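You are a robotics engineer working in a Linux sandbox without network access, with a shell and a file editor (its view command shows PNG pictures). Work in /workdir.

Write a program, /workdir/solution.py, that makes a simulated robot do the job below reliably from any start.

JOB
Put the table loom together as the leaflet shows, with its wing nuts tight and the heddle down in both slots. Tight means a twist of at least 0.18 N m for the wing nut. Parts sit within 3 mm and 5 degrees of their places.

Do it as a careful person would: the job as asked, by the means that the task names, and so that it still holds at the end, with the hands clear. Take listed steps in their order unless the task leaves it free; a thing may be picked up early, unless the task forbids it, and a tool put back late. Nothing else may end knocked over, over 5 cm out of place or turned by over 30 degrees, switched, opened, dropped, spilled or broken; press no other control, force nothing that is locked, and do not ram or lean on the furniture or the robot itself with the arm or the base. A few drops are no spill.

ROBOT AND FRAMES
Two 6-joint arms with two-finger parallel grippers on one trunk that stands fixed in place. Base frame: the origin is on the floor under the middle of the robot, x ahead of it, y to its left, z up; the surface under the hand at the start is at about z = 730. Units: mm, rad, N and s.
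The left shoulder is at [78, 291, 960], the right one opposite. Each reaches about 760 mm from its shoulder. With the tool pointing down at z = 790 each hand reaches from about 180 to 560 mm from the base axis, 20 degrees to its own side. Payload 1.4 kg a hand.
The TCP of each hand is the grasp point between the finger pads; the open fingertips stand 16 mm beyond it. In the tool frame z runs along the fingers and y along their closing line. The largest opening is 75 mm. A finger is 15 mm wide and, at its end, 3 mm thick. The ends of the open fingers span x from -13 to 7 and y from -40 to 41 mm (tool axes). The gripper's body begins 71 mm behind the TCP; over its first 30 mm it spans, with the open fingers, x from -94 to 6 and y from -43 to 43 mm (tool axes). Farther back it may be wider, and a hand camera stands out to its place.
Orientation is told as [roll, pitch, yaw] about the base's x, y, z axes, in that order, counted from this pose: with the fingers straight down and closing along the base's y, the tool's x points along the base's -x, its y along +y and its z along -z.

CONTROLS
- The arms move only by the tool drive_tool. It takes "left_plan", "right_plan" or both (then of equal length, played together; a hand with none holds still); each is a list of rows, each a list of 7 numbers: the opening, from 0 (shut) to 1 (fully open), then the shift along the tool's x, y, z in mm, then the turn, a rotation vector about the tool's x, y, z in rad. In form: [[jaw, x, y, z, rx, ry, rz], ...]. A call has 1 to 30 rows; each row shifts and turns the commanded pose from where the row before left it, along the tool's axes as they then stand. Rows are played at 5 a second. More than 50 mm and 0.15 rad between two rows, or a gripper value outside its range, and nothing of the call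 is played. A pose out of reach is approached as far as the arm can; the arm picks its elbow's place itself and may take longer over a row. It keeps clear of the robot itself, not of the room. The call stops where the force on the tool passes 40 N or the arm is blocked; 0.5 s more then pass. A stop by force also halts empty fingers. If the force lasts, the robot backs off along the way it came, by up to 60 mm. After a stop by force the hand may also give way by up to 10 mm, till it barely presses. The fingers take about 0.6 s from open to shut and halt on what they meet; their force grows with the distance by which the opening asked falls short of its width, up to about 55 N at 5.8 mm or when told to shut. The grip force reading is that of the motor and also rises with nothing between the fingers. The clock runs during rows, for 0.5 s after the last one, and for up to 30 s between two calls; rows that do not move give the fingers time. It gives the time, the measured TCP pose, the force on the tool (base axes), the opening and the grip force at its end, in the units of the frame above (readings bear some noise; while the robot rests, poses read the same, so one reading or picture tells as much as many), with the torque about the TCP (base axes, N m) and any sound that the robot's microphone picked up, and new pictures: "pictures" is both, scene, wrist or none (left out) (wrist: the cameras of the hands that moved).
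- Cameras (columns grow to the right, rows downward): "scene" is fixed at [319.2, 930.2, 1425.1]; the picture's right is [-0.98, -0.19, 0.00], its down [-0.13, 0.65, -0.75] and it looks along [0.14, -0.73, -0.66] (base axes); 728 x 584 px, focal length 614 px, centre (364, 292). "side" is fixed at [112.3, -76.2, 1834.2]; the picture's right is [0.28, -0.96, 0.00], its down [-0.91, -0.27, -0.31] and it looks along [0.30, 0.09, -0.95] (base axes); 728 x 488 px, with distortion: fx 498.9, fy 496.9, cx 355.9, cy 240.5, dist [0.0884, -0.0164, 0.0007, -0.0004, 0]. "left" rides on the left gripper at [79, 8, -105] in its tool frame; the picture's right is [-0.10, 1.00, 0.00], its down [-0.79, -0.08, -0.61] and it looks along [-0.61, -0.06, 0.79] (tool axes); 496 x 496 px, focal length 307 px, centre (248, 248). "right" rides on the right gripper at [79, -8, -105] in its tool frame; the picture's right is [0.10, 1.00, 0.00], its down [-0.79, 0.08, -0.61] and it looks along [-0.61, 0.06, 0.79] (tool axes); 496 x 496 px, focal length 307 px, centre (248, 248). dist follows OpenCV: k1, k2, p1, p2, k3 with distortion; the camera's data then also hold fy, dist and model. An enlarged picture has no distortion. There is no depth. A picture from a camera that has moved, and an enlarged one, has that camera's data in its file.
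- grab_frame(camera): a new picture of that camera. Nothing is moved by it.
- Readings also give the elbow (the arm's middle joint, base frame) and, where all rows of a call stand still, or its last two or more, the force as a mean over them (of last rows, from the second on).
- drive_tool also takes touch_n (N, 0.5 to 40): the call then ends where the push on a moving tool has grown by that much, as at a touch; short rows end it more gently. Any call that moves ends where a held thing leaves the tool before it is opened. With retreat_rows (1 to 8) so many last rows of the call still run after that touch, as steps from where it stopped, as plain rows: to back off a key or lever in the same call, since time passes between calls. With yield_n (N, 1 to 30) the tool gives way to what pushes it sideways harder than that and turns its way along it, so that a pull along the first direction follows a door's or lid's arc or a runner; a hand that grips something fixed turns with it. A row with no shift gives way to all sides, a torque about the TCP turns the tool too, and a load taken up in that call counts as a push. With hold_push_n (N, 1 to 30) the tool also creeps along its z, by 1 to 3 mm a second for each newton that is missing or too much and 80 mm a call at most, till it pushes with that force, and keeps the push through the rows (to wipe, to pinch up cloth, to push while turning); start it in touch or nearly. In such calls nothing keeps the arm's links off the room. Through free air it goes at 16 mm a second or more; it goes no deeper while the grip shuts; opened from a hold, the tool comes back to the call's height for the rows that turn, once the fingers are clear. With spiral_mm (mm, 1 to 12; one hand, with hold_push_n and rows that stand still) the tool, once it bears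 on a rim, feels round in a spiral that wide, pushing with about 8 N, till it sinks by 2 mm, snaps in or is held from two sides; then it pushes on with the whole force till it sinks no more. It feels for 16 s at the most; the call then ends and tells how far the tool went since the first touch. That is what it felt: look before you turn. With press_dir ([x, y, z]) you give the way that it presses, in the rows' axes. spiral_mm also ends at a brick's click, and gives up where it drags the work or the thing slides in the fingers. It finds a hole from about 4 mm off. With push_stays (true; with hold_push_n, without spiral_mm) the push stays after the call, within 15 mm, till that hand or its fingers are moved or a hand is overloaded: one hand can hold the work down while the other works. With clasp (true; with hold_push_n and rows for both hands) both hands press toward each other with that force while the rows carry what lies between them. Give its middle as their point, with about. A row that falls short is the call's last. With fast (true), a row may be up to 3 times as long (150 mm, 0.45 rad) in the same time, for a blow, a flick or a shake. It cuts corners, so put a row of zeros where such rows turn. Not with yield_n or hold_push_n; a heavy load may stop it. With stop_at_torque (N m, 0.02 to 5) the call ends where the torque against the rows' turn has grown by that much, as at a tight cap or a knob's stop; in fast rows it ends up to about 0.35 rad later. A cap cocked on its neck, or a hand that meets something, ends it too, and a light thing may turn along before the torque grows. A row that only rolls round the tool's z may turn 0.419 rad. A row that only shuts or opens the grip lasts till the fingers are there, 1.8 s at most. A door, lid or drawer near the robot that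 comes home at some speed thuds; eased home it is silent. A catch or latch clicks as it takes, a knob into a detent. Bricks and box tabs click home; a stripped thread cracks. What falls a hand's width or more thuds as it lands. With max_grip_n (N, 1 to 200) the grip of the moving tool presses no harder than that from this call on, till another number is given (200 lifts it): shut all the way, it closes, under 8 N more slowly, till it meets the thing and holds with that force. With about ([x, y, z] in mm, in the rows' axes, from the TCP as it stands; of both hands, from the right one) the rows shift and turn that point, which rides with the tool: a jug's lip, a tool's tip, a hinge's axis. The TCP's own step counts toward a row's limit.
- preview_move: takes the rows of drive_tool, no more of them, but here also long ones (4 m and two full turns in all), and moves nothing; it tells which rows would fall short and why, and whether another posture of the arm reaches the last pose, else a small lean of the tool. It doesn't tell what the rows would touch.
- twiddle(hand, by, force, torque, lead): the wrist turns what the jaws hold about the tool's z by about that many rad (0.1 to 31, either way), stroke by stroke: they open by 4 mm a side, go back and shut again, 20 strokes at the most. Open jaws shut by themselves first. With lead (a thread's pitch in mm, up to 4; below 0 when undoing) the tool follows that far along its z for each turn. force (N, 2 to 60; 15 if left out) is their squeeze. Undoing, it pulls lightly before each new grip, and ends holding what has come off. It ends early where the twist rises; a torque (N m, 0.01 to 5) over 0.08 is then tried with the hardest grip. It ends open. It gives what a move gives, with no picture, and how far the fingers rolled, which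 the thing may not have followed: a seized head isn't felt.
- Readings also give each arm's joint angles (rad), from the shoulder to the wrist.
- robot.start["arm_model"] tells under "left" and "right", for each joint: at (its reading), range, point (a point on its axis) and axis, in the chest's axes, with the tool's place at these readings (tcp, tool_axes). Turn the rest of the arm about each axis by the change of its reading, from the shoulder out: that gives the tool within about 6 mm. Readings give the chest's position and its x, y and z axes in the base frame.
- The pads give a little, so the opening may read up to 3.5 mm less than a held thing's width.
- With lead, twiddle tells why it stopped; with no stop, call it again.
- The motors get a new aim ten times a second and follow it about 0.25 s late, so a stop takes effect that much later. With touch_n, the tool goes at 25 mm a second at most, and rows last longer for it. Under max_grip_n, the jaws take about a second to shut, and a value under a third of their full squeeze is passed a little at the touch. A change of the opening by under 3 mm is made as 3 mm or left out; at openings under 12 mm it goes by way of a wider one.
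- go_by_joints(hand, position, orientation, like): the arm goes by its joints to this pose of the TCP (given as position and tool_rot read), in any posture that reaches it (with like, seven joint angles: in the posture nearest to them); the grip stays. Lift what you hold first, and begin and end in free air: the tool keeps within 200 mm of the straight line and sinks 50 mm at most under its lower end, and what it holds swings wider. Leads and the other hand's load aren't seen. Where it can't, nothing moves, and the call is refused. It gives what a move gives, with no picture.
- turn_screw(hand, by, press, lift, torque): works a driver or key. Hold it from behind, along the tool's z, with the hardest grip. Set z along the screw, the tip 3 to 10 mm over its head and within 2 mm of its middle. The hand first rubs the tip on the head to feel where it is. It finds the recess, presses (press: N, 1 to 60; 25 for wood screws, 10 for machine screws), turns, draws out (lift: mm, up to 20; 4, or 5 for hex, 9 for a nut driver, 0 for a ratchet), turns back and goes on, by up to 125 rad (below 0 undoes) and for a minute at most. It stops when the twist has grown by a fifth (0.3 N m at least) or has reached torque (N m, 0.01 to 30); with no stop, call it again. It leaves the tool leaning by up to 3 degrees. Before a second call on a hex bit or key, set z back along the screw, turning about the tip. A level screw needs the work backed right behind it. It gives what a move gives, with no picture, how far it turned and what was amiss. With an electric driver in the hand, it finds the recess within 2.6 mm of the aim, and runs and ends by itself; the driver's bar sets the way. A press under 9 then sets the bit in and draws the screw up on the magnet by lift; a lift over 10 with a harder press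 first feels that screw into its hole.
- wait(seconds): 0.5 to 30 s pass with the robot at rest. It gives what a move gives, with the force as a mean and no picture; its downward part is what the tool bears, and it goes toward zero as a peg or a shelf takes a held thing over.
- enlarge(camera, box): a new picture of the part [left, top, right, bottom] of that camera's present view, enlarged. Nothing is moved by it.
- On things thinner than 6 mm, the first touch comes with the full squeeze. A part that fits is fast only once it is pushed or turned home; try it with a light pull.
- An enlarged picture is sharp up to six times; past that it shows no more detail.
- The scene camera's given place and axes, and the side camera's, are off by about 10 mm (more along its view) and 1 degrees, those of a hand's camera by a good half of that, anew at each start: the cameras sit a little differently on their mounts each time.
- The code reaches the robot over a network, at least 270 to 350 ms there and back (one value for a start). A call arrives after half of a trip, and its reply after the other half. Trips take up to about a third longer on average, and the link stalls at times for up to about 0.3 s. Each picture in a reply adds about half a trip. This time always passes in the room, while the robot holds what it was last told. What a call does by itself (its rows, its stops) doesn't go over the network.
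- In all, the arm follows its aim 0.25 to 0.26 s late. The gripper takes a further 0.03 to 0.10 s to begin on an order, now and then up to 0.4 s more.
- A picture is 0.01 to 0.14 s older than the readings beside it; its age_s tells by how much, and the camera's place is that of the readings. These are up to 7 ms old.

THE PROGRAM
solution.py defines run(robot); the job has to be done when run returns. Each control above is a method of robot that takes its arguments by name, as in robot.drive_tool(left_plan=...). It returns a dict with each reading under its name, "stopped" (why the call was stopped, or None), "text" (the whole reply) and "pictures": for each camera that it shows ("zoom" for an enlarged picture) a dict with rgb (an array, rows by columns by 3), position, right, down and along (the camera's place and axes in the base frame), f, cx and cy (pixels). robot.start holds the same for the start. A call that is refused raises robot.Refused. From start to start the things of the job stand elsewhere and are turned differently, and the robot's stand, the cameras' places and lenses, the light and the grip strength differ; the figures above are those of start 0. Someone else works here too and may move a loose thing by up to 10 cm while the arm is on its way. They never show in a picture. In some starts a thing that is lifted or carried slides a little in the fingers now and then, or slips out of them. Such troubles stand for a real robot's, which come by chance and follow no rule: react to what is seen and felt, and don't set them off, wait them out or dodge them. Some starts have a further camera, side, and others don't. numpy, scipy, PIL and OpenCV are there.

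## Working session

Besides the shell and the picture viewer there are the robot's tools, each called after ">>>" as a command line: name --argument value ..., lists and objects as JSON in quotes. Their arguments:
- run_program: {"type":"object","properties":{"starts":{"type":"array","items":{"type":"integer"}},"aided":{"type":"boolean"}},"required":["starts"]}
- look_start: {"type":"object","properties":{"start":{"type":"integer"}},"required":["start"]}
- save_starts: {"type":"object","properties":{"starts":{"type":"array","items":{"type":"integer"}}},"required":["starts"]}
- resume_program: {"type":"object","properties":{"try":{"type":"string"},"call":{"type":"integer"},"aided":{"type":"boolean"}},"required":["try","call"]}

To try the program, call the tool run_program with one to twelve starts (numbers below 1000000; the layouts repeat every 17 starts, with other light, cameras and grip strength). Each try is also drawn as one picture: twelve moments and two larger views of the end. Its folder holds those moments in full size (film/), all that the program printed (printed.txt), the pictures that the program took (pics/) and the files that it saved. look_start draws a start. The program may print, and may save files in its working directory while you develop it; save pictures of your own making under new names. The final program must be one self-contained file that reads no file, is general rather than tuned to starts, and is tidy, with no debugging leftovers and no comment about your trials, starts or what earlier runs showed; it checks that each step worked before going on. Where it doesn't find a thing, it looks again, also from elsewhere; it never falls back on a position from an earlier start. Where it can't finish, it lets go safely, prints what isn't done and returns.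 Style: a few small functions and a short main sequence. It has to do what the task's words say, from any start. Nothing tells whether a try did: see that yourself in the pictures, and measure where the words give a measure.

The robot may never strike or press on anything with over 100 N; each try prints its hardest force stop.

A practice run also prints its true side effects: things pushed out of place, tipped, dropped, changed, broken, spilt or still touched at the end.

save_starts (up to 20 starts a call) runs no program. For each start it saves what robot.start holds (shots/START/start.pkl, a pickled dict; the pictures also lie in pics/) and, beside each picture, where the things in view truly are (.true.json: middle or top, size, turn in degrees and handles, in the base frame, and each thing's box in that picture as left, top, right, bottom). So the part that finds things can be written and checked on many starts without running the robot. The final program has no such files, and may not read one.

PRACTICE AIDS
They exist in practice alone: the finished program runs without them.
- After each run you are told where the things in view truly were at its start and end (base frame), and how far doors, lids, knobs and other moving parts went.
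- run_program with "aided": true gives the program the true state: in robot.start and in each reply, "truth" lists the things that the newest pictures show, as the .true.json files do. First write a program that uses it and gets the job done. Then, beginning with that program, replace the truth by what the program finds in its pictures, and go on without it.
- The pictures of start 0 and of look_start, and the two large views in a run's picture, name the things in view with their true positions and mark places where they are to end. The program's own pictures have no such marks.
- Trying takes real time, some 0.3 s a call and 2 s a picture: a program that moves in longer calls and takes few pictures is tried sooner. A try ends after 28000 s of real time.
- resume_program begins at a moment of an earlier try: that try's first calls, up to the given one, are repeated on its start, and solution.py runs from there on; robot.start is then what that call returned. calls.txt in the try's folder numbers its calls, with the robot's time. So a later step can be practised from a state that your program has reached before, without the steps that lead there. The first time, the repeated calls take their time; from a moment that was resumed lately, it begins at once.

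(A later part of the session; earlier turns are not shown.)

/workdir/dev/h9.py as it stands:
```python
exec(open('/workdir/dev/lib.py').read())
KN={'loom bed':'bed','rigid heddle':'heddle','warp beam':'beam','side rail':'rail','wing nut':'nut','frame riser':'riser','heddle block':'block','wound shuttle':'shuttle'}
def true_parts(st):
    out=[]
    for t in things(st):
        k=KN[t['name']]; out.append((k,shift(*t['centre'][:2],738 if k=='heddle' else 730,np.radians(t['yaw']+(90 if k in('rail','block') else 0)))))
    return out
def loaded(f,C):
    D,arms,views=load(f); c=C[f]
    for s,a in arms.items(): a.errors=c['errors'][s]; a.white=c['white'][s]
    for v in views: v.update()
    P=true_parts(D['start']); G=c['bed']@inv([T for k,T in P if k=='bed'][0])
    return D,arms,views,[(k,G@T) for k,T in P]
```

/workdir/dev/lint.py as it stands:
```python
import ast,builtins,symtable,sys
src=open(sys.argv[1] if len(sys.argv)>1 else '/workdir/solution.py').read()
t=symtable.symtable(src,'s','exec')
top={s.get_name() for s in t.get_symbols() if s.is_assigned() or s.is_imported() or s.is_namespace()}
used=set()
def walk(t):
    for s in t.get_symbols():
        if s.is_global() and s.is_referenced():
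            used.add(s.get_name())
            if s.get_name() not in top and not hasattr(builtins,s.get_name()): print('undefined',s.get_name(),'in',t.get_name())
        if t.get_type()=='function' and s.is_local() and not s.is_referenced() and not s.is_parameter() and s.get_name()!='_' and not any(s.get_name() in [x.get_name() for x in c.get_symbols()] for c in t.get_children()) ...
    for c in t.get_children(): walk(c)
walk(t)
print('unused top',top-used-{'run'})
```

```bash
cd /workdir; cat src/i_plan.py src/k_nuts.py
```

```text
# ---------------------------------------------------------------- choosing grasps

SEATS = {  # the leaflet's steps: places on the bed, and the height above them at which a part engages
    "shuttle": ([shift(0, -39, 20)], 14),
    "riser": ([shift(*at, 20) for at in BOLTS], 59),
    "rail": ([shift(105 * a, 0, 34, PI / 2) for a in SIDES], 45),
    "beam": ([shift(0, 85 * a, 52) for a in SIDES], 27),
    "nut": ([shift(*at, 74) for at in BOLTS], 5),
    "block": ([shift(105 * a, 0, 52, PI / 2) for a in SIDES], 14),
    "heddle": ([shift(0, 0, 30)], 14),
}
GRIPS = {  # height of the pinch, and its offsets toward the camera, the best first
    "shuttle": (7, (20, 0, -20)), "riser": (6, (0,)), "rail": (8, (25, 40, 10, -15)), "beam": (7, (36, 50, 15, -20, -50)),
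    "nut": (5.5, (0,)), "wing": (15.5, (14,)), "block": (18, (0,)), "heddle": (60, (48, 65)),
}
TILTS = (0, 0.15, 0.3, 0.45, 0.6, -0.2, -0.4)
STEEP = (0.75, 0.88)
LEANS = (0.15, -0.15, 0.3, -0.3, 0.45, -0.45, 0.6, -0.6)
PINCH = shift(1, 0, -10)


class Grasp:
    """Where the tool is in a part's frame, how wide and deep it takes the part, and how awkward that is."""

    def __init__(self, kind, offset, tilt, yaw, lean):
        skin = SHAPES[kind].skin[SHAPES[kind].skin[:, 2] > GRIPS[kind][0] - 4.5]
        G = shift(-offset, 0, GRIPS[kind][0], yaw) @ frame(R=rot((lean, 0, 0))) @ tool_pose((0, 0, 0), 0, tilt) @ PINCH
        self.width, self.least = np.ptp(apply(inv(G), skin)[:, 1]), 0.8 * np.ptp(skin[:, 1])
        self.opening = min(75, self.width + {"heddle": 36, "wing": 16}.get(kind, 20))
        lowest = min(apply(G, tip)[:, 2].min() for tip in hand_shape(round(self.opening)).solids[:2])
        self.pose, self.depth = raised(G, max(0, 1.2 - lowest)), skin[:, 2].max() - max(1.2, lowest)
        self.cost = 0.15 * GRIPS[kind][1].index(offset) + 1.5 * abs(tilt) + 6 * abs(lean) + abs(np.sin(2 * yaw)) + 0.2 * abs(yaw)
        self.cost = {"heddle": self.cost / 3.5, "wing": 3 + self.cost / 5}.get(kind, self.cost)  # these need slack above all
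        self.settled = self  # leaning pads may turn the part flat against them
        if lean and kind != "wing":
            self.settled = Grasp(kind, offset, tilt, yaw, 0)


@cache
def grasps(kind, rough):
    """The grasps of a kind. Rough ones only serve to move a part about on the table."""
    small = SHAPES[kind].radius < 60
    yaws = [0, PI / 2] if kind == "block" else [0]
    if rough and kind in ("nut", "block"):
        yaws += [step * PI / 8 for step in (1, -1, 2, -2, 3, -3)]
    tilts, leans = TILTS + STEEP * rough, LEANS[:4 if small else None] * rough
    if kind == "heddle":  # it has no other place to stand, and the camera must see its end
        tilts, leans = TILTS[:4], LEANS
    found = [Grasp(kind, *way) for way in product(GRIPS[kind][1], tilts, yaws, (0, *leans))]
    if rough and kind == "nut":  # the pads lie along the slanting edges of the nearer wing, which reaches farthest
        found += [Grasp("wing", 14, tilt, side * PI / 2 + yaw, -side * lean)
                  for tilt, side, yaw, lean in product(STEEP, SIDES, (0, 0.2, -0.2), (0.58, 0.66))]
    return found


def ease(arm, X, rise):
    """The arm's slack at X and that far above it; ample slack counts no more than enough."""
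    slack = arm.slack(X)
    return slack if slack < 0 else min(slack, arm.slack(raised(X, rise)), (arm.leeway(X) - 4) / 100, 0.3)


def strain(slack):
    return np.log(0.3 / slack)


def room(X, gap, things):
    """The least distance between the hand at X and the table or a thing."""
    hand = hand_shape(round(gap), True)
    return min(apply(X, hand.skin)[:, 2].min() - TABLE + 1, *(clearance(hand, X, *t[:2]) for t in things))


class Plan:
    """An arm, a grasp, and the poses in which a part is taken up and put down."""

    def __init__(self, arm, part, grasp, source, target, cost):
        self.arm, self.part, self.grasp, self.source, self.target, self.cost = arm, part, grasp, source, target, cost
        self.gripped = self.held = None  # the part's pose in the tool frame: when it was taken, and as last seen

    def to(self, target, cost):
        return Plan(self.arm, self.part, self.grasp, self.source, target, self.cost + cost)

    def ease(self, pose, rise):
        return min(ease(self.arm, pose @ grasp.pose, rise) for grasp in {self.grasp, self.grasp.settled})

    def has_room(self, bench, pose, more=()):
        things = [*bench.things(self.part), (self.part.shape, pose), *more]
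        return room(raised(pose, 3) @ self.grasp.pose, self.grasp.opening, things) > 3.5


def takes(bench, part, pose, rough=False):
    """The ways in which an arm reaches the part at that pose, without a target yet; the best first."""
    found = []
    for arm, grasp, turn in product(bench.arms, grasps(part.kind, rough), turns(16 if part.kind == "riser" else 2)):
        slack = ease(arm, pose @ turn @ grasp.pose, 10) if distance(arm, pose) < 800 else 0
        if slack > 0.02:
            found.append(Plan(arm, part, grasp, pose @ turn, None,
                              grasp.cost + 0.4 * strain(slack) + bench.doubt(arm, pose @ turn @ grasp.pose)))
    return sorted(found, key=lambda p: p.cost)


def direct_plan(bench, part, pose, seat):
    """The best way to bring a part from that pose to a seat in one go, or None."""
    targets = bench.bed.pose @ seat @ turns(16 if part.kind in ("riser", "nut") else 2)
    found, tried = [], set()
    for take in takes(bench, part, pose):
        if found and take.cost > found[0].cost:
            break
        if (take.arm, take.grasp) not in tried and take.has_room(bench, take.source):
            tried.add((take.arm, take.grasp))
            slacks = [take.ease(T, SEATS[part.kind][1] + 14) for T in targets]
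            plans = [take.to(T, 0.05 * abs(take.arm.joints(X)[5]) + 0.6 * strain(slack) + bench.doubt(take.arm, X))
                     for T, X, slack in zip(targets, targets @ take.grasp.pose, slacks) if slack > 0.05]
            found += islice((p for p in sorted(plans, key=lambda p: p.cost) if p.has_room(bench, p.target)), 1)
            found.sort(key=lambda p: p.cost)
    return found[0] if found else None


def free_spots(bench, part, avoid=()):
    """Poses in which the part would lie on bare table, clear of everything else."""
    taken, spots = np.maximum(1 - bench.bare, silhouette([*bench.things(part), *avoid], GRID, 8)), []
    for yaw in np.arange(8) * PI / 8:
        blocked = cv2.filter2D(taken, -1, footprint(part.shape, yaw, 18))[::8, ::8]
        spots += [shift(x, y, TABLE, yaw + half) for x, y, _ in GRID[::8, ::8][blocked < 2] for half in (0, PI)]
    return spots


def distance(arm, T):
    return norm((T[:3, 3] - arm.chain.foot)[:2])


def drop_spots(bench, take, spots, user):
    """The spots at which a taken part can be put down, those handiest for the next user first."""
    spots = sorted(spots, key=lambda T: abs(distance(user, T) - 370) + 0.5 * abs(distance(take.arm, T) - 400))
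    return (T for T in spots if distance(take.arm, T) < 700 and take.ease(T, 25) > 0.12 and take.has_room(bench, T))


def service(arm, kind, place):
    """The arm's slack when it puts a part in at that place with the best of the plainer grasps."""
    return max(ease(arm, place @ turn @ grasp.pose, SEATS[kind][1] + 14) - grasp.cost / 20
               for grasp, turn in product(grasps(kind, False), turns(2)) if grasp.cost < 1.2)


def relay_plan(bench, part, seat, avoid=()):
    """The best way to move a part to a free spot from which its seat is easier to reach, or None."""
    place = bench.bed.pose @ seat
    user = max(bench.arms, key=lambda arm: service(arm, part.kind, place) - distance(arm, place) / 1e4)
    spots, found = free_spots(bench, part, avoid) if part.kind != "heddle" else [], []
    for take in islice((t for t in takes(bench, part, part.pose, True) if t.has_room(bench, t.source)), 4):
        for T in islice(drop_spots(bench, take, spots, user), 0, 30, 3):
            onward = direct_plan(bench, part, T, seat)
            found.append(take.to(T, (onward.cost if onward else 1.5 + distance(user, T) / 100) - take.ease(T, 25)))
    return min(found, key=lambda p: p.cost, default=None)


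# ---------------------------------------------------------------- tightening

FORK, WIDE, HALF_TURN = 19.0, 48.0, PI + 0.15
FORK_SLANTS = [(0, 0), (0.12, 0), (0.24, 0), (0, -0.1), (0.2, 0.1), (0, -0.2), (0.2, 0.2), (0.1, -0.28)]  # tilt and lean
TIGHT, FIRM = 0.26, 0.33  # N m beyond the wrist's own friction: the least that counts, and what is aimed at


class Fork:
    """A way to swing a hand half a turn about a nut, with a fingertip on each side of its hub."""

    def __init__(self, arm, nut, tilt, lean):
        out = nut - arm.chain.foot
        heading = np.arctan2(out[1], out[0])
        self.arm, self.nut, self.tilt, self.idle = arm, nut, tilt, [0.08] * 3
        self.lean = rot(lean * np.array([np.sin(heading), -np.cos(heading), 0] if lean > 0 else [0, -1, 0]))
        self.first, self.last = heading + HALF_TURN / 2, heading - HALF_TURN / 2
        self.slack = min(ease(arm, self.pose(h, 11), 0) for h in np.linspace(self.first, self.last, 9))

    def pose(self, heading, rise, turn=0.0):
        return shift(*self.nut + (0, 0, rise), turn) @ frame(R=self.lean) @ tool_pose((0, 0, 0), heading, self.tilt) @ PINCH

    def swing(self, end, gap, **options):
        """Sets the fingers to a gap and turns them to a heading; wide ones keep higher. True if not stopped."""
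        arm, middle = self.arm, (self.first + self.last) / 2
        start = middle + wrap(yaw_of(frame(R=self.lean.T) @ arm.pose(arm.goal) @ frame(R=DOWN)) - middle)
        arm.jaw, rise = gap / 75, 12 if gap == FORK else 21
        path = [arm.joints(self.pose(h, rise)) for h in np.linspace(start, end, int(abs(end - start) / 0.22) + 2)]
        return arm.follow(path, swing=0.27, fast=True, **options)

    def spin(self, wings):
        """Runs the nut down by up to half a turn. Tells how much speaks for its being snug, from 0 to 1."""
        lag = wrap(wings - self.first, PI)
        if abs(lag) > 0.7:
            self.swing(self.first - (-0.2 - lag) % PI, WIDE)
        if not self.swing(self.last, FORK, stop_at_torque=0.2):
            return 1.0 if "torque" in str(self.arm.reply["stopped"]) else 0.65
        self.idle.append(self.arm.reply[self.arm.side + "_wrist_torque"][2])
        return float(self.torque() > 0.13)

    def wrench(self, wings):
        """Pinches the nut across its wing tips and turns it in small steps until it is firm. Gives the torque."""
        arm, start = self.arm, self.last + 0.35 + (wings + PI / 2 - self.last - 0.35) % PI
        self.swing(start, WIDE)
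        arm.move(self.pose(start - 0.3, 9.5, 0.3), step=4)
        arm.grip(0)
        span, peak = arm.gap, 0.0
        for turn in np.linspace(0.15, -0.45, 5):
            arm.move(self.pose(start - 0.3, 9.5, turn))
            note("  step", turn, self.torque(), arm.gap, arm.miss(), arm.reply[arm.side + "_force"])  #dbg
            peak = max(peak, self.torque() * (arm.gap > 25))
            if peak > FIRM or arm.gap < span - 0.5:
                break
        return peak

    def torque(self):
        return self.arm.reply[self.arm.side + "_wrist_torque"][2] - np.median(self.idle)


def best_fork(bench, nut):
    """The most upright fork with ample slack, or else the one with the most."""
    forks = []
    for (tilt, lean), arm in product(FORK_SLANTS, sorted(bench.arms, key=lambda arm: distance(arm, frame(nut)))):
        fork = Fork(arm, nut, tilt, lean)
        forks.append((fork.slack - bench.doubt(arm, fork.pose(fork.first, 0)) / 30, fork))
        if forks[-1][0] > 0.14:
            break
    return max(forks, key=lambda r: r[0])[1]


def see_nut(bench, view, nut):
    """Measures a nut on its bolt. Gives its pose as the view shows it, or None if it is not seen there."""
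    bed = bench.locate([view])
    T, quality, _ = max((fit([view], nut.shape, X, (0.4, 0.4, 2, 0.001, 0.001, 0.3), reaches=(4, 3, 2, 1.5))
                         for X in bed @ nut.seat @ turns(16)[:8]), key=lambda r: r[1])
    show(view, [(nut.shape, T), (bench.loom, bed)], [(nut.shape, T, 0.0)]); record("nut", bench, [view], seat=nut.seat, result=T, quality=quality)  #dbg
    note("nut", quality, (inv(bed) @ T)[2, 3] - 68, 57.3 * yaw_of(T), view.arm.robot.near(T, "nut"))  #dbg
    if quality > 0.33:
        nut.seat = shift(*nut.seat[:2, 3], np.clip((inv(bed) @ T)[2, 3], 68, 74), yaw_of(inv(bed) @ T))
        return bed @ nut.seat


def tighten(bench, nut):
    """Runs a nut down with the fingers as a fork around its wings, then wrenches it until the wrist feels it tight."""
    nut.tightenings += 1
    fork = best_fork(bench, apply(bench.bed.pose, (*nut.seat[:2, 3], 68)))
    arm, snug, torques = fork.arm, 0.0, [0.0]
    note("TIGHTEN", arm.side, fork.tilt, np.arccos(fork.lean[2, 2]), fork.slack, "call", arm.robot.n)  #dbg
    arm.jaw = WIDE / 75
    bench.travel(arm, reachable(arm, raised(fork.pose(fork.first, 21), 35)))
    for step in range(40):
        seen = see_nut(bench, look(arm), nut)
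        if seen is None or max(torques) > FIRM or sum(t > TIGHT for t in torques) > 1 or len(torques) > 5:
            break
        fork.nut, height = seen[:3, 3], nut.seat[2, 3] - 68
        if step == 0:
            stroke(arm, fork.pose(fork.first, 33), 12)
        elif snug >= 1:
            torques.append(fork.wrench(yaw_of(seen)))
            snug = float(torques[-1] > 0.1)
        else:
            snug += fork.spin(yaw_of(seen)) * (height < 2.5) + 0.35 * (height < 0.5)
        note(" turn", snug, arm.miss(), "T", fork.torque(), arm.gap, "t", time.time() % 10000, "call", arm.robot.n)  #dbg
        fork.swing(fork.first, WIDE)
        arm.trim()
    nut.tight = max(torques) > TIGHT and nut.seat[2, 3] < 70.5
    if not nut.tight:
        bench.mishaps.append((arm, arm.pose()))
    arm.move(reachable(arm, raised(arm.pose(), 40)), step=10)
    if seen is None and all(see_nut(bench, view, nut) is None for view in glances(bench, arm, nut)):
        bench.lose(nut)
```

```bash
cd /workdir; cat src/j_work.py
```

```text
# ---------------------------------------------------------------- picking and placing

def inspect(bench, arm, part):
    """Measures a lying part from where the arm is, unless other things hide it."""
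    others, view, shape = bench.things(part), look(arm), part.shape
    shown, whole = (outline(view, shape, part.pose, hiding)[1].sum() for hiding in (others, ()))
    if shown < 0.4 * whole or (view.rgb[:300].max(2) < 12).mean() > 0.3:  # the robot's own body may darken the lens
        note("hidden", part.kind)  #dbg
        return
    shape = SHAPES["heddle on stand"] if part.on_stand else shape
    fits = []
    for z, span in (0, 8), (-10, 8), (10, 8), (0, 32):  # at full stretch the arm's place is less sure
        guess, spread = raised(part.pose, z), (0.6 * span, 0.6 * span, 0.1 if shape is SHAPES["heddle"] else 4, 0.001, 0.001, 0.25)
        fits += [search([view], shape, X, spread, (span, span, 0, 0, 0, 4 / shape.radius), None, others)
                 for X in (guess, match(part.kind, [view], guess, others)[0])]
        T, quality, _ = max(fits, key=lambda r: r[2])
        if quality > (0.35 if distance(arm, part.pose) < 560 else 0.5):
            break
    record("inspect", bench, [view], kind=part.kind, pose=part.pose, result=T, quality=quality); sharp = 0  #dbg
    if shape.radius < 60:
        view = look(arm, T, shape.radius + 15)
        T, sharp, _ = fit([view], shape, T, spread, None, others, (8, 6, 4, 3, 2, 2, 1.5))
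        quality = max(quality, sharp)
    note("inspect", part.kind, (T - part.pose)[:3, 3], 57.3 * wrap(yaw_of(T) - yaw_of(part.pose), PI), quality, sharp)  #dbg
    show(view, [(shape, T)], others)  #dbg
    if quality < 0.3:
        bench.lose(part)
    part.pose = nearest(part.kind, flat(T, T[2, 3]), part.pose)


def stroke(arm, X, depth):
    """Rises, comes straight down on X and goes on by depth. Alike strokes meet alike friction."""
    here, top = arm.pose(arm.goal), reachable(arm, raised(X, 14))
    a, b = (reachable(arm, raised(T, max(top[2, 3], here[2, 3]) - T[2, 3])) for T in (here, top))
    path = arm.straight(here, a, 6) + arm.straight(a, b, 12) + arm.straight(b, top, 9) + [arm.joints(top)]
    arm.follow(path + arm.straight(top, X, 4) + arm.straight(X, raised(X, -depth), 3))


def count_move(part):
    part.moves += 1
    if part.moves > 6:
        raise Trouble(f"the {part.kind} gets no nearer to its place")


def reach_for(bench, plan):
    """Brings the open fingers down around the part, correcting by sight."""
    arm, part, grasp = plan.arm, plan.part, plan.grasp
    part.pose, arm.jaw = plan.source, 1.0
    bench.travel(arm, reachable(arm, raised(part.pose @ grasp.pose, grasp.depth + 45)))
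    inspect(bench, arm, part)
    arm.jaw, level, aim = grasp.opening / 75, part.pose[2, 3], np.zeros(3)
    stroke(arm, reachable(arm, raised(part.pose @ grasp.pose, grasp.depth + 18)), 8)
    lowest = np.clip(arm.miss()[2], -9, 0)  # the lag in free air; lower down it may be the table that stops the hand
    for _ in range(4):
        aim = np.clip(aim + 0.8 * (arm.miss() - aim), (-9, -9, lowest), (9, 9, 18))
        stroke(arm, frame(aim) @ raised(part.pose @ grasp.pose, grasp.depth), grasp.depth)
        short = (arm.pose() - part.pose @ grasp.pose)[2, 3] - 1.5  # the table may stop the fingertips early
        part.pose = raised(part.pose, np.clip(short, 0, max(0, level + 6 - part.pose[2, 3])) * (part.kind != "heddle"))
        inspect(bench, arm, part)
        miss = (part.pose @ grasp.pose - arm.pose())[:3, 3]
        note("at grasp", miss, arm.miss(), "F", arm.reply[arm.side + "_force"])  #dbg
        if norm(miss[:2]) < 1.8 + part.shape.radius / 50 and abs(miss[2]) < 3:
            return
    if norm(miss) > 6:
        raise Trouble(f"the hand does not get at the {part.kind}")


def pick(bench, plan):
    """Takes the part and lifts it."""
    arm, part, grasp = plan.arm, plan.part, plan.grasp
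    note("PLAN", part.kind, arm.side, part.pose[:2, 3].round(), plan.target[:3, 3].round(), plan.grasp.cost, plan.cost, "call", arm.robot.n, "t", time.time() % 10000)  #dbg
    count_move(part)
    reach_for(bench, plan)
    miss = untwist(inv(arm.pose()) @ part.pose @ grasp.pose)
    plan.gripped = plan.held = twist(miss * (1, 0, 1, 0, 1, 0)) @ inv(grasp.pose)
    arm.grip(0, 200 if grasp.settled is grasp or part.shape.radius > 60 else 10)
    note("gripped", arm.gap, grasp.width)  #dbg
    if arm.gap < grasp.least:
        let_go(bench, arm, grasp.opening)
        raise Trouble(f"the fingers have missed the {part.kind}")
    bench.carried, part.on_stand = plan, False
    arm.move(reachable(arm, raised(part.pose @ grasp.pose, 35)), step=6)
    arm.grip(0)
    note("lifted", arm.gap)  #dbg
    settle(plan)


def settle(plan):
    """Tells by the finger gap whether the carried part is still there, and whether it has turned flat against the pads."""
    if plan.arm.gap < 1.5:
        raise Trouble(f"the {plan.part.kind} is not in the hand")
    if plan.arm.gap < plan.grasp.settled.width + 0.3 and plan.grasp is not plan.grasp.settled:
        plan.gripped = plan.held = plan.gripped @ plan.grasp.pose @ inv(plan.grasp.settled.pose)
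        plan.grasp = plan.grasp.settled


def see_held(plan):
    """Measures the carried part in the hand, where it may have slid. Gives the views."""
    settle(plan)
    arm, kind, shape = plan.arm, plan.part.kind, plan.part.shape
    views = [look(arm)]
    tool = views[0].tool
    pivot = tool @ inv(PINCH)
    if shape.radius < 60:
        views.append(look(arm, tool @ plan.held, shape.radius + 25))
    else:
        pivot[:3, :3] = (tool @ plan.gripped)[:3, :3]
    spread, span = (3, 0.7, 2, 0.015, 0.04, 0.015), (5 if shape.radius < 60 else 12, 1, 4, 0, 0.06, 0)
    if kind == "nut":  # it may turn between the pads
        spread, span = spread[:5] + (0.25,), span[:5] + (0.4,)
    elif kind == "heddle":  # seen edge-on, it shows only how it lies across the hand
        spread, span = (0.1, 0.7, 0.1, 0.003, 0.001, 0.015), (0, 1, 0, 0, 0, 0)
    T, quality, _ = search(views, shape, tool @ plan.gripped, spread, span, pivot)
    note("   held", quality, untwist(inv(tool) @ T @ plan.grasp.pose) * DEG, arm.gap)  #dbg
    plan.held = inv(tool) @ T
    return views


def see_from_side(bench, plan, bed):
    """Has the watcher measure how far the carried part has slid and pitched in the hand."""
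    shape, tool = plan.part.shape, plan.arm.pose()
    view, hand = look(bench.watcher, raised(bed, 70), 170), hand_shape(round(plan.arm.gap), True)
    loom = bench.see_loom([view], [(shape, tool @ plan.held, 8.0), (hand, tool, 8.0)])
    if loom is not None:
        tool = loom @ inv(bed) @ tool
        pivot = frame((tool @ inv(PINCH))[:3, 3], (tool @ plan.held)[:3, :3])
        T, quality, _ = search([view], shape, tool @ plan.held, (8, 0.1, 4, 0.001, 0.06, 0.001), (18, 0, 8, 0, 0.14, 0),
                               pivot, [(hand, tool, 2.0), (bench.loom, loom, 0.0)])
        note("   side", quality, untwist(inv(tool @ plan.held) @ T) * DEG)  #dbg
        show(view, [(shape, T), (bench.loom, loom), (hand, tool)], [(shape, T, 0.0), (hand, tool, 0.0)]); record("side", bench, [view], kind=plan.part.kind, held=plan.held, tool=tool, loom=loom, result=T, quality=quality, gap=plan.arm.gap)  #dbg
        if quality > 0.3:
            plan.held = inv(tool) @ T
            plan.gripped = plan.gripped @ twist(untwist(inv(plan.gripped) @ plan.held) * (1, 0, 1, 0, 1, 0))


def measure(bench, plan):
    """Measures the carried part in the hand and the bed. Gives the bed's pose as the hand's camera sees it now."""
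    views = see_held(plan)
    shape, T = plan.part.shape, views[0].tool @ plan.held
    bed = bench.locate(views, [(shape, T, 2.0)])
    show(views[-1], [(shape, T), (bench.loom, bed)], [(shape, T, 0.0)])  #dbg
    record("measure", bench, views, kind=plan.part.kind, gripped=plan.gripped, held=plan.held, grasp=plan.grasp.pose, target=plan.target, result=bed)  #dbg
    if bench.watcher:
        see_from_side(bench, plan, bed)
    return bed


def heights(part, T):
    """The heights of the part's two ends when it is at T."""
    return apply(T, np.outer(SIDES, (max(0, part.shape.skin[:, 0].max() - 17), 0, 0)))[:, 2]


def press_home(plan, place):
    """Slides a part down its bolts or pins; where it sticks, eases it and rocks it a little. Gives the height left."""
    arm, held = plan.arm, plan.held
    for attempt in range(4):
        here = inv(place) @ arm.pose() @ held
        rock = twist(np.r_[0, 0, 0, np.cos(2.4 * attempt), np.sin(2.4 * attempt) / 2, 0] * 0.012 * attempt)
        over = place @ shift(*here[:2, 3] / 2, here[2, 3] + 4 * (attempt > 0), yaw_of(here) / 2) @ rock
        if attempt:
            arm.move(over @ inv(held), step=3)
        arm.move(raised(over, place[2, 3] - over[2, 3] - 6) @ inv(held), step=4, touch_n=14)
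        left = heights(plan.part, inv(place) @ arm.pose() @ held).max()
        note("home", attempt, untwist(inv(place) @ arm.pose() @ held) * DEG, "F", arm.reply[arm.side + "_force"], bool(arm.reply["stopped"]))  #dbg
        if left < 3.5 + 1.5 * attempt:
            break
    return left


def approach(bench, plan, gate, height):
    """Carries the part to that height over a gate on the bed. Gives the gate's pose as the camera sees it."""
    aside = shift(35 * (plan.part.shape.radius < 60))
    bench.travel(plan.arm, reachable(plan.arm, raised(bench.bed.pose @ gate @ inv(plan.held) @ aside, height)))
    if plan.part.kind == "heddle":
        bench.watch(bench.bed.pose @ raised(gate, 30))
    return measure(bench, plan) @ gate


def thread(bench, plan, seat):
    """Lowers the carried part in strokes until its holes take the bolts or pins, and slides it home. True if it went.

    Where it comes to rest on their tips instead, that height tells the camera's error of depth.
    """
    arm, part, rests, top = plan.arm, plan.part, [], -1.2
    depth = SEATS[part.kind][1]
    gate = raised(seat, depth)
    aim = approach(bench, plan, gate, 60)
    stroke(arm, raised(aim @ inv(plan.held), 20), 13)  # ends in free air, and so shows how the arm lags
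    note("lag", arm.miss())  #dbg
    aim = frame(np.clip(arm.miss(), -9, 9)) @ aim
    for attempt in range(18):
        if attempt == 2 and part.shape.radius > 60:
            bench.watch(bench.bed.pose @ gate)
            measure(bench, plan)
        used = plan.held
        stroke(arm, aim @ inv(used), 13)
        if part.kind == "nut" and arm.gap < 1.5:  # a thread that has caught draws the nut out of the fingers
            return True
        bed = measure(bench, plan)
        tool = inv(bed @ gate) @ arm.pose()
        here, off = tool @ plan.held, untwist(tool @ used)
        height = heights(part, here).max()
        note("stroke", part.kind, attempt, untwist(here) * DEG, heights(part, here), "F", arm.reply[arm.side + "_force"], "err", true_error(bench, bed))  #dbg
        if height < top - min(5.0, 0.6 * depth):
            if norm(here[:2, 3]) < 5 and (height > top - 8.3 if part.kind == "nut" else press_home(plan, bed @ seat) < 0.4 * depth):
                return True
        elif height < 5:
            rests.append(height)
            top = sorted(rests)[len(rests) // 2]
        ray = here[:3, 3] - (tool @ arm.mount())[:3, 3]
        bias = ray[:2] / min(ray[2], -0.7 * norm(ray)) * top * (part.shape.radius < 60 and bool(rests))
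        x, y, turn = 0.7 * max(0, attempt - 1) ** 0.5 * np.cos(attempt * np.array([2.4, 2.4, 1.0]) - (0, PI / 2, 0))
        aim = aim @ shift(*((x, y) + bias - off[:2]), 0, turn / 250 - off[5])
    return False


def hang(bench, plan, seat):
    """Lowers the heddle between the blocks and into their slots, lining it up at each stage. True if it went."""
    arm, gate, ears, stage = plan.arm, raised(seat, SEATS["heddle"][1]), shift(z=50), 0
    aim = approach(bench, plan, gate, 85) @ ears
    for attempt in range(24):
        (level, depth), used = ((72, 13), (30, 13), (0, 12), (-16, 1))[stage], plan.held
        stroke(arm, raised(aim @ inv(used @ ears), level), depth)
        tool = inv(measure(bench, plan) @ raised(gate @ ears, level - depth)) @ arm.pose()
        here, off = tool @ plan.held @ ears, untwist(tool @ used @ ears)
        rests, miss = heights(plan.part, here).max() > 7, norm(here[:2, 3] * (1.4, 1)) - attempt / 20
        note("stroke heddle", level, untwist(here) * DEG, heights(plan.part, here), "F", arm.reply[arm.side + "_force"], "err", true_error(bench, inv(tool @ inv(arm.pose())) @ inv(raised(gate @ ears, level - depth))))  #dbg
        if stage > 1 and not rests and abs(here[0, 3]) < 1.2 + attempt / 20:
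            return True
        aim = aim @ twist(-0.8 * off * (1, stage < 3, stage == 0, 0, stage == 0, stage < 3))
        if rests:
            stage -= stage in (1, 3)
        elif miss < 2 or stage == 2:
            stage = min(stage + 1, 3)
    return False


def let_go(bench, arm, opening):
    arm.move(raised(arm.pose(), -1), step=3)
    arm.grip(opening)
    bench.carried = None
    arm.move(reachable(arm, raised(arm.pose(), 45)), step=8)


def glances(bench, arm, part):
    """Views of a part: one from where the arms are, then one from the side with each arm."""
    arm.grip(75)
    yield look(bench.watcher, part.pose, 170) if bench.watcher else look(arm)
    for other in sorted(bench.arms, key=lambda other: other is not arm):
        X = side_pose(other, part.pose)
        if X is not None:
            bench.travel(other, X)
            yield look(other, part.pose, 170)


def misfit(bench, view, part):
    """The pose of a part relative to its seat as the view shows it, or None if it is not seen there."""
    bed, others = bench.see_loom([view]), bench.things(part)
    if bed is None:
        return None
    place = bed @ part.seat
    if part.kind == "heddle":
        T, quality, _ = search([view], part.shape, place, (4, 0.5, 4, 0.01, 0.04, 0.004), (8, 0, 15, 0, 0.1, 0), None, others)
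    else:
        fits = [(*fit([view], part.shape, raised(place, z), (2, 2, 2, 0.02, 0.02, 0.03), None, others, (6, 4, 3, 2, 1.5))[:2], z)
                for z in np.arange(0, SEATS[part.kind][1] + 5, 8)]
        T, quality, _ = max(fits, key=lambda r: r[1] - 0.1 * (r[2] > 0))
    note("misfit", part.kind, quality, untwist(inv(place) @ T) * DEG, view.arm.robot.near(place, part.kind))  #dbg
    show(view, [(part.shape, T)], others); record("misfit", bench, [view], kind=part.kind, seat=part.seat, result=T, quality=quality)  #dbg
    bench.set_bed(bed)
    return inv(place) @ T if quality > 0.35 else None


def sits(part, off):
    if part.kind == "heddle":
        return abs(off[0, 3]) < 2.2 and heights(part, off).max() < 4
    return heights(part, off).max() < 4 + SEATS[part.kind][1] / 10 and norm(off[:2, 3]) < 4


def check(bench, arm, part):
    """Looks whether a part sits in its seat. If most views deny it, the part counts as loose again."""
    good, askew = 0, []
    for off in (misfit(bench, view, part) for view in glances(bench, arm, part)):
        if off is not None:
            good, askew = good + sits(part, off), askew + [off] * (not sits(part, off))
        if good > len(askew):
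            return
    if not askew:
        bench.lose(part)
    if good < len(askew):
        bench.fix(part, None)
        part.pose = flat(part.pose @ askew[-1], (part.pose @ askew[-1])[2, 3])


def fit_in(bench, plan):
    """Carries out a plan whose target is a seat."""
    arm, part, seat = plan.arm, plan.part, inv(bench.bed.pose) @ plan.target
    pick(bench, plan)
    if not (hang if part.kind == "heddle" else thread)(bench, plan, seat):
        arm.move(raised(arm.pose(), 30), step=5)
        raise Trouble(f"the {part.kind} does not go on")
    bench.fix(part, seat)
    let_go(bench, arm, plan.grasp.opening)
    if part.kind != "nut":
        check(bench, arm, part)


def put_down(bench, target):
    """Sets the carried part on the table."""
    plan = bench.carried
    arm, part = plan.arm, plan.part
    bench.travel(arm, reachable(arm, raised(target @ inv(plan.held), 25)))
    see_held(plan)
    target = target @ shift(yaw=yaw_of(inv(target) @ arm.pose() @ plan.held))
    stroke(arm, raised(target @ inv(plan.held), 3), 10)
    note("down", untwist(inv(target) @ arm.pose() @ plan.held) * DEG, "F", arm.reply[arm.side + "_force"])  #dbg
    part.pose = flat(arm.pose() @ plan.held, max(target[2, 3], (arm.pose() @ plan.held)[2, 3]))
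    let_go(bench, arm, plan.grasp.opening)
    inspect(bench, arm, part)
    part.pose = flat(part.pose, target[2, 3])
    note("TRUE", arm.robot.near(part.pose, part.kind))  #dbg


def relay(bench, part, seat, avoid=()):
    """Moves a part to a better place on the table."""
    plan = relay_plan(bench, part, seat, avoid)
    if plan is None:
        rake(bench, part)
    else:
        pick(bench, plan)
        put_down(bench, plan.target)
```

```bash
cd /workdir; cat src/l_far.py src/m_main.py; cat dev/save.py; cat build.sh
```

```text
# ---------------------------------------------------------------- what lies too far

def rake(bench, part):
    """Draws a part that no grasp reaches nearer, with the flat of the shut fingers laid on its top."""
    def laid(hold):
        return frame(part.pose[:3, 3] + (0, 0, part.shape.skin[:, 2].max() + 8.5)) @ hold

    def worth(hold):
        return min(100 * arm.slack(laid(hold)), room(laid(hold), 0, bench.things(part)) - 3)

    arm = min(bench.arms, key=lambda a: distance(a, part.pose))
    heading = np.arctan2(*(part.pose[:3, 3] - arm.chain.foot)[1::-1])
    hold = max((tool_pose((0, 0, 0), heading + 0.3 * side, tilt) @ shift(yaw=-side * PI / 2) @ shift(8, 0, 5)
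                for tilt, side in product(np.arange(0.9, 1.3, 0.025), SIDES)), key=worth)
    count_move(part)
    if worth(hold) < -5:
        raise Trouble(f"the {part.kind} is out of reach")
    note("RAKE", part.kind, arm.side, distance(arm, part.pose), hold[:3, 2], hold[:3, 3], arm.slack(laid(hold)), worth(hold), "call", arm.robot.n)  #dbg
    bench.travel(arm, reachable(arm, raised(laid(hold), 50)))
    arm.grip(0)
    inspect(bench, arm, part)
    stroke(arm, reachable(arm, raised(laid(hold), 28)), 8)
    inspect(bench, arm, part)
    X = frame(np.clip(arm.miss(), -9, 9)) @ laid(hold)
    note("lag", arm.miss())  #dbg
    stroke(arm, X, 5)
    note("laid", (arm.pose() - laid(hold))[:3, 3], "F", arm.reply[arm.side + "_force"]); show(look(arm), [(part.shape, part.pose)])  #dbg
    arm.move(shift(-75 * np.cos(heading), -75 * np.sin(heading), -5) @ X, step=3)
    note("drawn", (arm.pose() - laid(hold))[:3, 3], "F", arm.reply[arm.side + "_force"]); show(look(arm), [(part.shape, part.pose)])  #dbg
    part.pose = flat(frame((arm.pose() - laid(hold))[:3, 3]) @ part.pose)
    arm.move(raised(arm.pose(), 40), step=6)
    note("TRUE", arm.robot.all())  #dbg
    inspect(bench, arm, part)
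    part.pose = flat(part.pose)


def within_reach(bench, bed, slack):
    """Whether, with the bed at that pose, the long parts can be put in and the nuts turned."""
    places = [(kind, bed @ seat) for kind in ("beam", "rail", "shuttle") for seat in SEATS[kind][0]]
    return (all(any(service(arm, *place) > slack for arm in bench.arms) for place in places)
            and all(best_fork(bench, apply(bed, (*at, 68))).slack > slack for at in BOLTS))


def tow(bench, at, way):
    """Hooks a finger behind a bolt and tows the bed that way."""
    def hook(heading, tilt):
        return tool_pose(apply(bench.bed.pose, (*at, 42)), np.arctan2(way[1], way[0]) + heading, tilt) @ shift(5)

    def worth(arm, *how):
        return min(ease(arm, frame(t * way) @ hook(*how), 0) for t in (0, 1.5)) + min(0, room(hook(*how), 12, things) - 8)

    things = bench.things(bench.bed)
    arm, *how = max(product(bench.arms, (PI / 2, -PI / 2), (0, 0.2, -0.2)), key=lambda w: worth(*w))
    note("TOW", at, way, arm.side, how, worth(arm, *how), "call", arm.robot.n)  #dbg
    arm.jaw = 40 / 75
    bench.travel(arm, reachable(arm, raised(hook(*how), 70)))
    bench.locate([look(arm)])
    stroke(arm, raised(hook(*how), 20), 20)
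    arm.grip(12)
    goal, aim = frame(way) @ hook(*how), np.zeros(3)
    for _ in range(4):
        arm.move(frame(aim) @ goal, step=5)
        note("towed", (goal - arm.pose())[:3, 3], "F", arm.reply[arm.side + "_force"])  #dbg
        aim = np.clip(aim + 0.8 * (goal - arm.pose())[:3, 3], -40, 40)
    let_go(bench, arm, 40)
    bench.set_bed(frame(way / 2) @ bench.bed.pose)
    arm.jaw = 1.0
    views = bench.circle_bed(arm, [(400, 0, 0)])
    bench.set_bed(fit(views, SHAPES["bed top"], bench.bed.pose, (20, 20, 1, 0.004, 0.004, 0.2), None, (), (30, 30, 24, 18, 12, 8), "pale")[0])
    bench.locate(views)
    note("bed now", bench.bed.pose[:2, 3], 57.3 * yaw_of(bench.bed.pose)); show(views[0], [(bench.loom, bench.bed.pose)])  #dbg


def bring_bed(bench):
    """If need be, tows the bed until a hand can swing about each of its bolts."""
    def sweep(goal):
        return [(bench.bed.shape, between(start, goal, t) @ shift(yaw=yaw)) for t, yaw in ((0.5, 0.1), (0.5, -0.1), (1, 0))]

    def in_way(goal):
        return [p for p in bench.loose() if any(clearance(*s, p.shape, p.pose) < 12 for s in sweep(goal))]

    start = bench.bed.pose
    if bench.seated() or within_reach(bench, start, 0.07):
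        return
    shifts = sorted(product(range(-120, 50, 10), range(-100, 101, 20)), key=norm)
    goals = list(islice((T for T in (shift(*s) @ start for s in shifts) if within_reach(bench, T, 0.13)), 8))
    if not goals:
        raise Trouble("the bed's bolts are out of reach")
    goal = min(goals, key=lambda T: norm((T - start)[:2, 3]) + sum(p.shape.radius for p in in_way(T)))
    note("bed goal", goal[:2, 3], [p.kind for p in in_way(goal)])  #dbg
    for part in in_way(goal):
        relay(bench, part, SEATS[part.kind][0][0], sweep(goal))
    for _ in range(8):
        ways = [apply(goal, (*at, 0)) - apply(bench.bed.pose, (*at, 0)) for at in BOLTS]
        at, way = max(zip(BOLTS, ways), key=lambda w: norm(w[1]) + w[1] @ bench.bed.pose[:3, :2] @ w[0] / 135)
        tow(bench, at, way * min(1, 40 / norm(way)))
        if within_reach(bench, bench.bed.pose, 0.08):
            return
    raise Trouble("the bed does not come near enough")


def clear_around(bench):
    """Moves away the nuts and blocks that the finished frame would wall in."""
    walls = [(SHAPES[kind], bench.bed.pose @ seat) for kind in ("rail", "beam", "nut") for seat in SEATS[kind][0]]
    for part in bench.loose("nut", "block"):
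        if not bench.seated() and norm((part.pose - bench.bed.pose)[:2, 3]) < 250:
            if not any(take.has_room(bench, take.source, walls) for take in takes(bench, part, part.pose)):
                relay(bench, part, SEATS[part.kind][0][0], [(bench.bed.shape, shift(-40) @ bench.bed.pose)])


# ---------------------------------------------------------------- the job

def open_seats(bench, kind):
    return [s for s in SEATS[kind][0] if all(norm((s - p.seat)[:2, 3]) > 5 for p in bench.seated(kind))]


def install(bench, kind):
    """Brings one more part of a kind to its seat, or else nearer to it."""
    parts, seats = bench.loose(kind), open_seats(bench, kind)
    if not parts:
        raise Trouble(f"a {kind} is not found")
    plans = [[direct_plan(bench, part, part.pose, seat) for seat in seats] for part in parts]
    costs = np.array([[plan.cost if plan else 7 + norm((part.pose - bench.bed.pose @ seat)[:2, 3]) / 500
                       for seat, plan in zip(seats, row)] for part, row in zip(parts, plans)])
    i, j = min(zip(*linear_sum_assignment(costs)), key=lambda ij: costs[ij])
    if plans[i][j]:
        fit_in(bench, plans[i][j])
    else:
        relay(bench, parts[i], seats[j])


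def assemble(bench):
    """Takes the leaflet's steps that are still open, in their order."""
    bring_bed(bench)
    clear_around(bench)
    for kind in SEATS:
        while True:
            slack_nuts = [nut for nut in bench.seated("nut") if not nut.tight and nut.tightenings < 3]
            if slack_nuts:
                tighten(bench, slack_nuts[0])
            elif open_seats(bench, kind):
                install(bench, kind)
            else:
                break
            save(bench, f"bench{bench.arms[0].robot.n}.pkl")  #dbg


def release(bench):
    """Frees the hand after a mishap: what it still holds goes back to where it lay, or onto bare table."""
    arm, plan = bench.busy, bench.carried
    if arm is None:
        return
    bench.mishaps.append((arm, arm.pose()))
    if plan and plan.part.seat is None and arm.gap > 1.5:
        spots = free_spots(bench, plan.part) if abs(plan.source[2, 3] - TABLE) > 15 or plan.part.kind == "heddle" else []
        with suppress(Trouble):
            put_down(bench, next(drop_spots(bench, plan, spots, arm), plan.source))
    with suppress(Trouble):
        if bench.carried:
            let_go(bench, arm, arm.gap + 15)


def report(bench):
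    missing = [f"{len(open_seats(bench, kind))} x {kind}" for kind in SEATS if open_seats(bench, kind)]
    missing += ["tightening a nut" for nut in bench.seated("nut") if not nut.tight]
    print("Not done: " + ", ".join(missing) if missing else "The loom is put together.")


def run(robot):
    robot = Logged(robot)  #dbg
    bench = Bench(robot)
    progress = []
    while len(progress) < 5 or max(progress[-5:]) > max(progress[:-5], default=0):  # five fruitless attempts end it
        try:
            bench.explore(len(progress))
            save(bench, f"bench{bench.arms[0].robot.n}.pkl")  #dbg
            assemble(bench)
            break
        except Trouble as trouble:
            note("TROUBLE", trouble, "call", robot.n, robot.all())  #dbg
            print(f"Looking again: {trouble}.")
            release(bench)
            progress.append(sum(1 + part.tight for part in bench.seated()))
    for arm in bench.arms:
        with suppress(Trouble):
            bench.park(arm)
    report(bench)
    robot.grab_frame(camera="scene"); note("END", robot.all())  #dbg
def save(bench,name='bench.pkl'):
    def flatten(o): return {k:v for k,v in o.__dict__.items() if k not in('shape','chain','robot','reply','optics')}
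    d=dict(arms=[dict(flatten(a),optics=dict(f=a.optics['f'])) for a in bench.arms],chains=[a.chain.__dict__ for a in bench.arms],parts=[flatten(p) for p in bench.parts],bed=flatten(bench.bed),busy=None if bench.busy is None else bench.arms.index(bench.busy),bare=None if bench.bare is None else np.packbits(bench.bare>0))
    pickle.dump(d,open(name,'wb'))
def restore(robot,path):
    d=pickle.load(open(path,'rb')); b=Bench.__new__(Bench); b.arms=[]
    for fa,fc in zip(d['arms'],d['chains']):
        a=Arm.__new__(Arm); a.__dict__.update(fa); a.chain=Chain.__new__(Chain); a.chain.__dict__.update(fc); a.robot=robot; a.jaw_sent=a.jaw; b.arms.append(a)
    def part(f):
        p=Part(f['kind'],f['pose']); p.__dict__.update(f); return p
    b.parts=[part(f) for f in d['parts']]; b.bed=part(d['bed']); b.busy=None if d['busy'] is None else b.arms[d['busy']]
    [setattr(p,"on_stand",p.kind=="heddle" and abs(p.pose[2,3]-738)<3) for p in b.parts]; b.loom=b.bed.shape; b.carried=b.watcher=None; b.mishaps=[]; b.phantoms=[]
    b.bare=np.float32(np.unpackbits(d['bare'])[:GRID[...,0].size].reshape(GRID.shape[:2])) if d.get('bare') is not None else None
    for p in b.seated()[:1]: b.fix(p,p.seat)
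    return b
CAP=68*60
class Logged:
    def __init__(s,r,n=0): n or pickle.dump(r.start,open('start.pkl','wb')); s.r=r; s.start=r.start; s.Refused=r.Refused; s.n=n; s.t0=time.time()
    truth=()
    def short(s,t): return f"{t['name'].split()[-1]}{[round(v) for v in t['centre']]} {t['yaw']:.0f}/{t.get('tilt')}"
    def near(s,T,kind=''): return [s.short(t) for t in s.truth if norm(np.array(t['centre'][:2])-T[:2,3])<30 and t['name'].endswith(kind)]
    def all(s): return '; '.join(s.short(t) for t in s.truth)
    def __getattr__(s,name):
        f=getattr(s.r,name)
        def g(**k):
            out=f(**k); s.n+=1
            if time.time()-s.t0>CAP: note('END CAP',s.all()); raise SystemError('dev cap')
            if out.get('truth') and name=='grab_frame': t=out['truth']; s.truth=t['things'] if isinstance(t,dict) else t
            if name not in('grab_frame','enlarge'):
                extra=[l for l in out['text'].split('\n') if not l.startswith(('left_','right_','clock','chest','stopped')) and 'joints allow' not in l and 'out of reach' not in l]
                extra=[l for l in extra if not l.startswith('stops so far')]
                if extra: note('TEXT',s.n,extra)
                open('replies.txt','a').write(f"#{s.n} {name} {[(a,len(b) if a.endswith('plan') else b) for a,b in k.items()]}\n{out['text']}\n")
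            return out
        return g
MID={'bed':39.5,'shuttle':8.5,'riser':7,'rail':16,'beam':11.5,'nut':9,'block':21,'heddle':34}
def true_error(bench,bed):
    """estimate minus truth of the held part's centre, in the true bed's axes; and true tilt"""
    plan=bench.carried; held=plan.held; arm=plan.arm; k=plan.part.kind; T=arm.pose()@held; c=apply(T,(0,0,MID[k]))
    tb=[t for t in arm.robot.truth if t['name']=='loom bed']; tp=[t for t in arm.robot.truth if t['name'].endswith(k) and norm(np.array(t['centre'])-c)<30]
    if not tb or not tp: return None
    B=shift(*tb[0]['centre'][:2],730,yaw_of(bed)+wrap(np.radians(tb[0]['yaw'])-yaw_of(bed),PI))
    return np.r_[apply(inv(bed),c)-apply(inv(B),tp[0]['centre']),tp[0]['tilt']].round(1)
def record(tag,bench,views,**k):
    arm=views[0].arm
    with open('records.pkl','ab') as f:
        pickle.dump(dict(tag=tag,views=[(v.n,v.gap) for v in views],side=arm.side,bed=bench.bed.pose,parts=[(p.kind,p.pose,p.seat) for p in bench.parts],
            truth=arm.robot.truth,force=arm.reply[arm.side+'_force'],call=arm.robot.n,shown=SHOWN[0],**k),f)
#!/bin/bash
# build.sh main_file : sources + a main
cd /workdir; cat src/[a-y]_*.py "$@" > solution.py
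```

```bash
cd /workdir; ./build.sh dev/save.py; python dev/lint.py | grep -v "unused local"; time python dev/mock.py 1 10 2>&1 | tail -8
```

```text
unused top {'GRASP', 'restore'}
The loom is put together.
1 calls 507 rows 4327 14 s
The loom is put together.
10 calls 575 rows 4850 26 s
real	0m40.935s
user	0m42.948s
sys	0m0.176s
```

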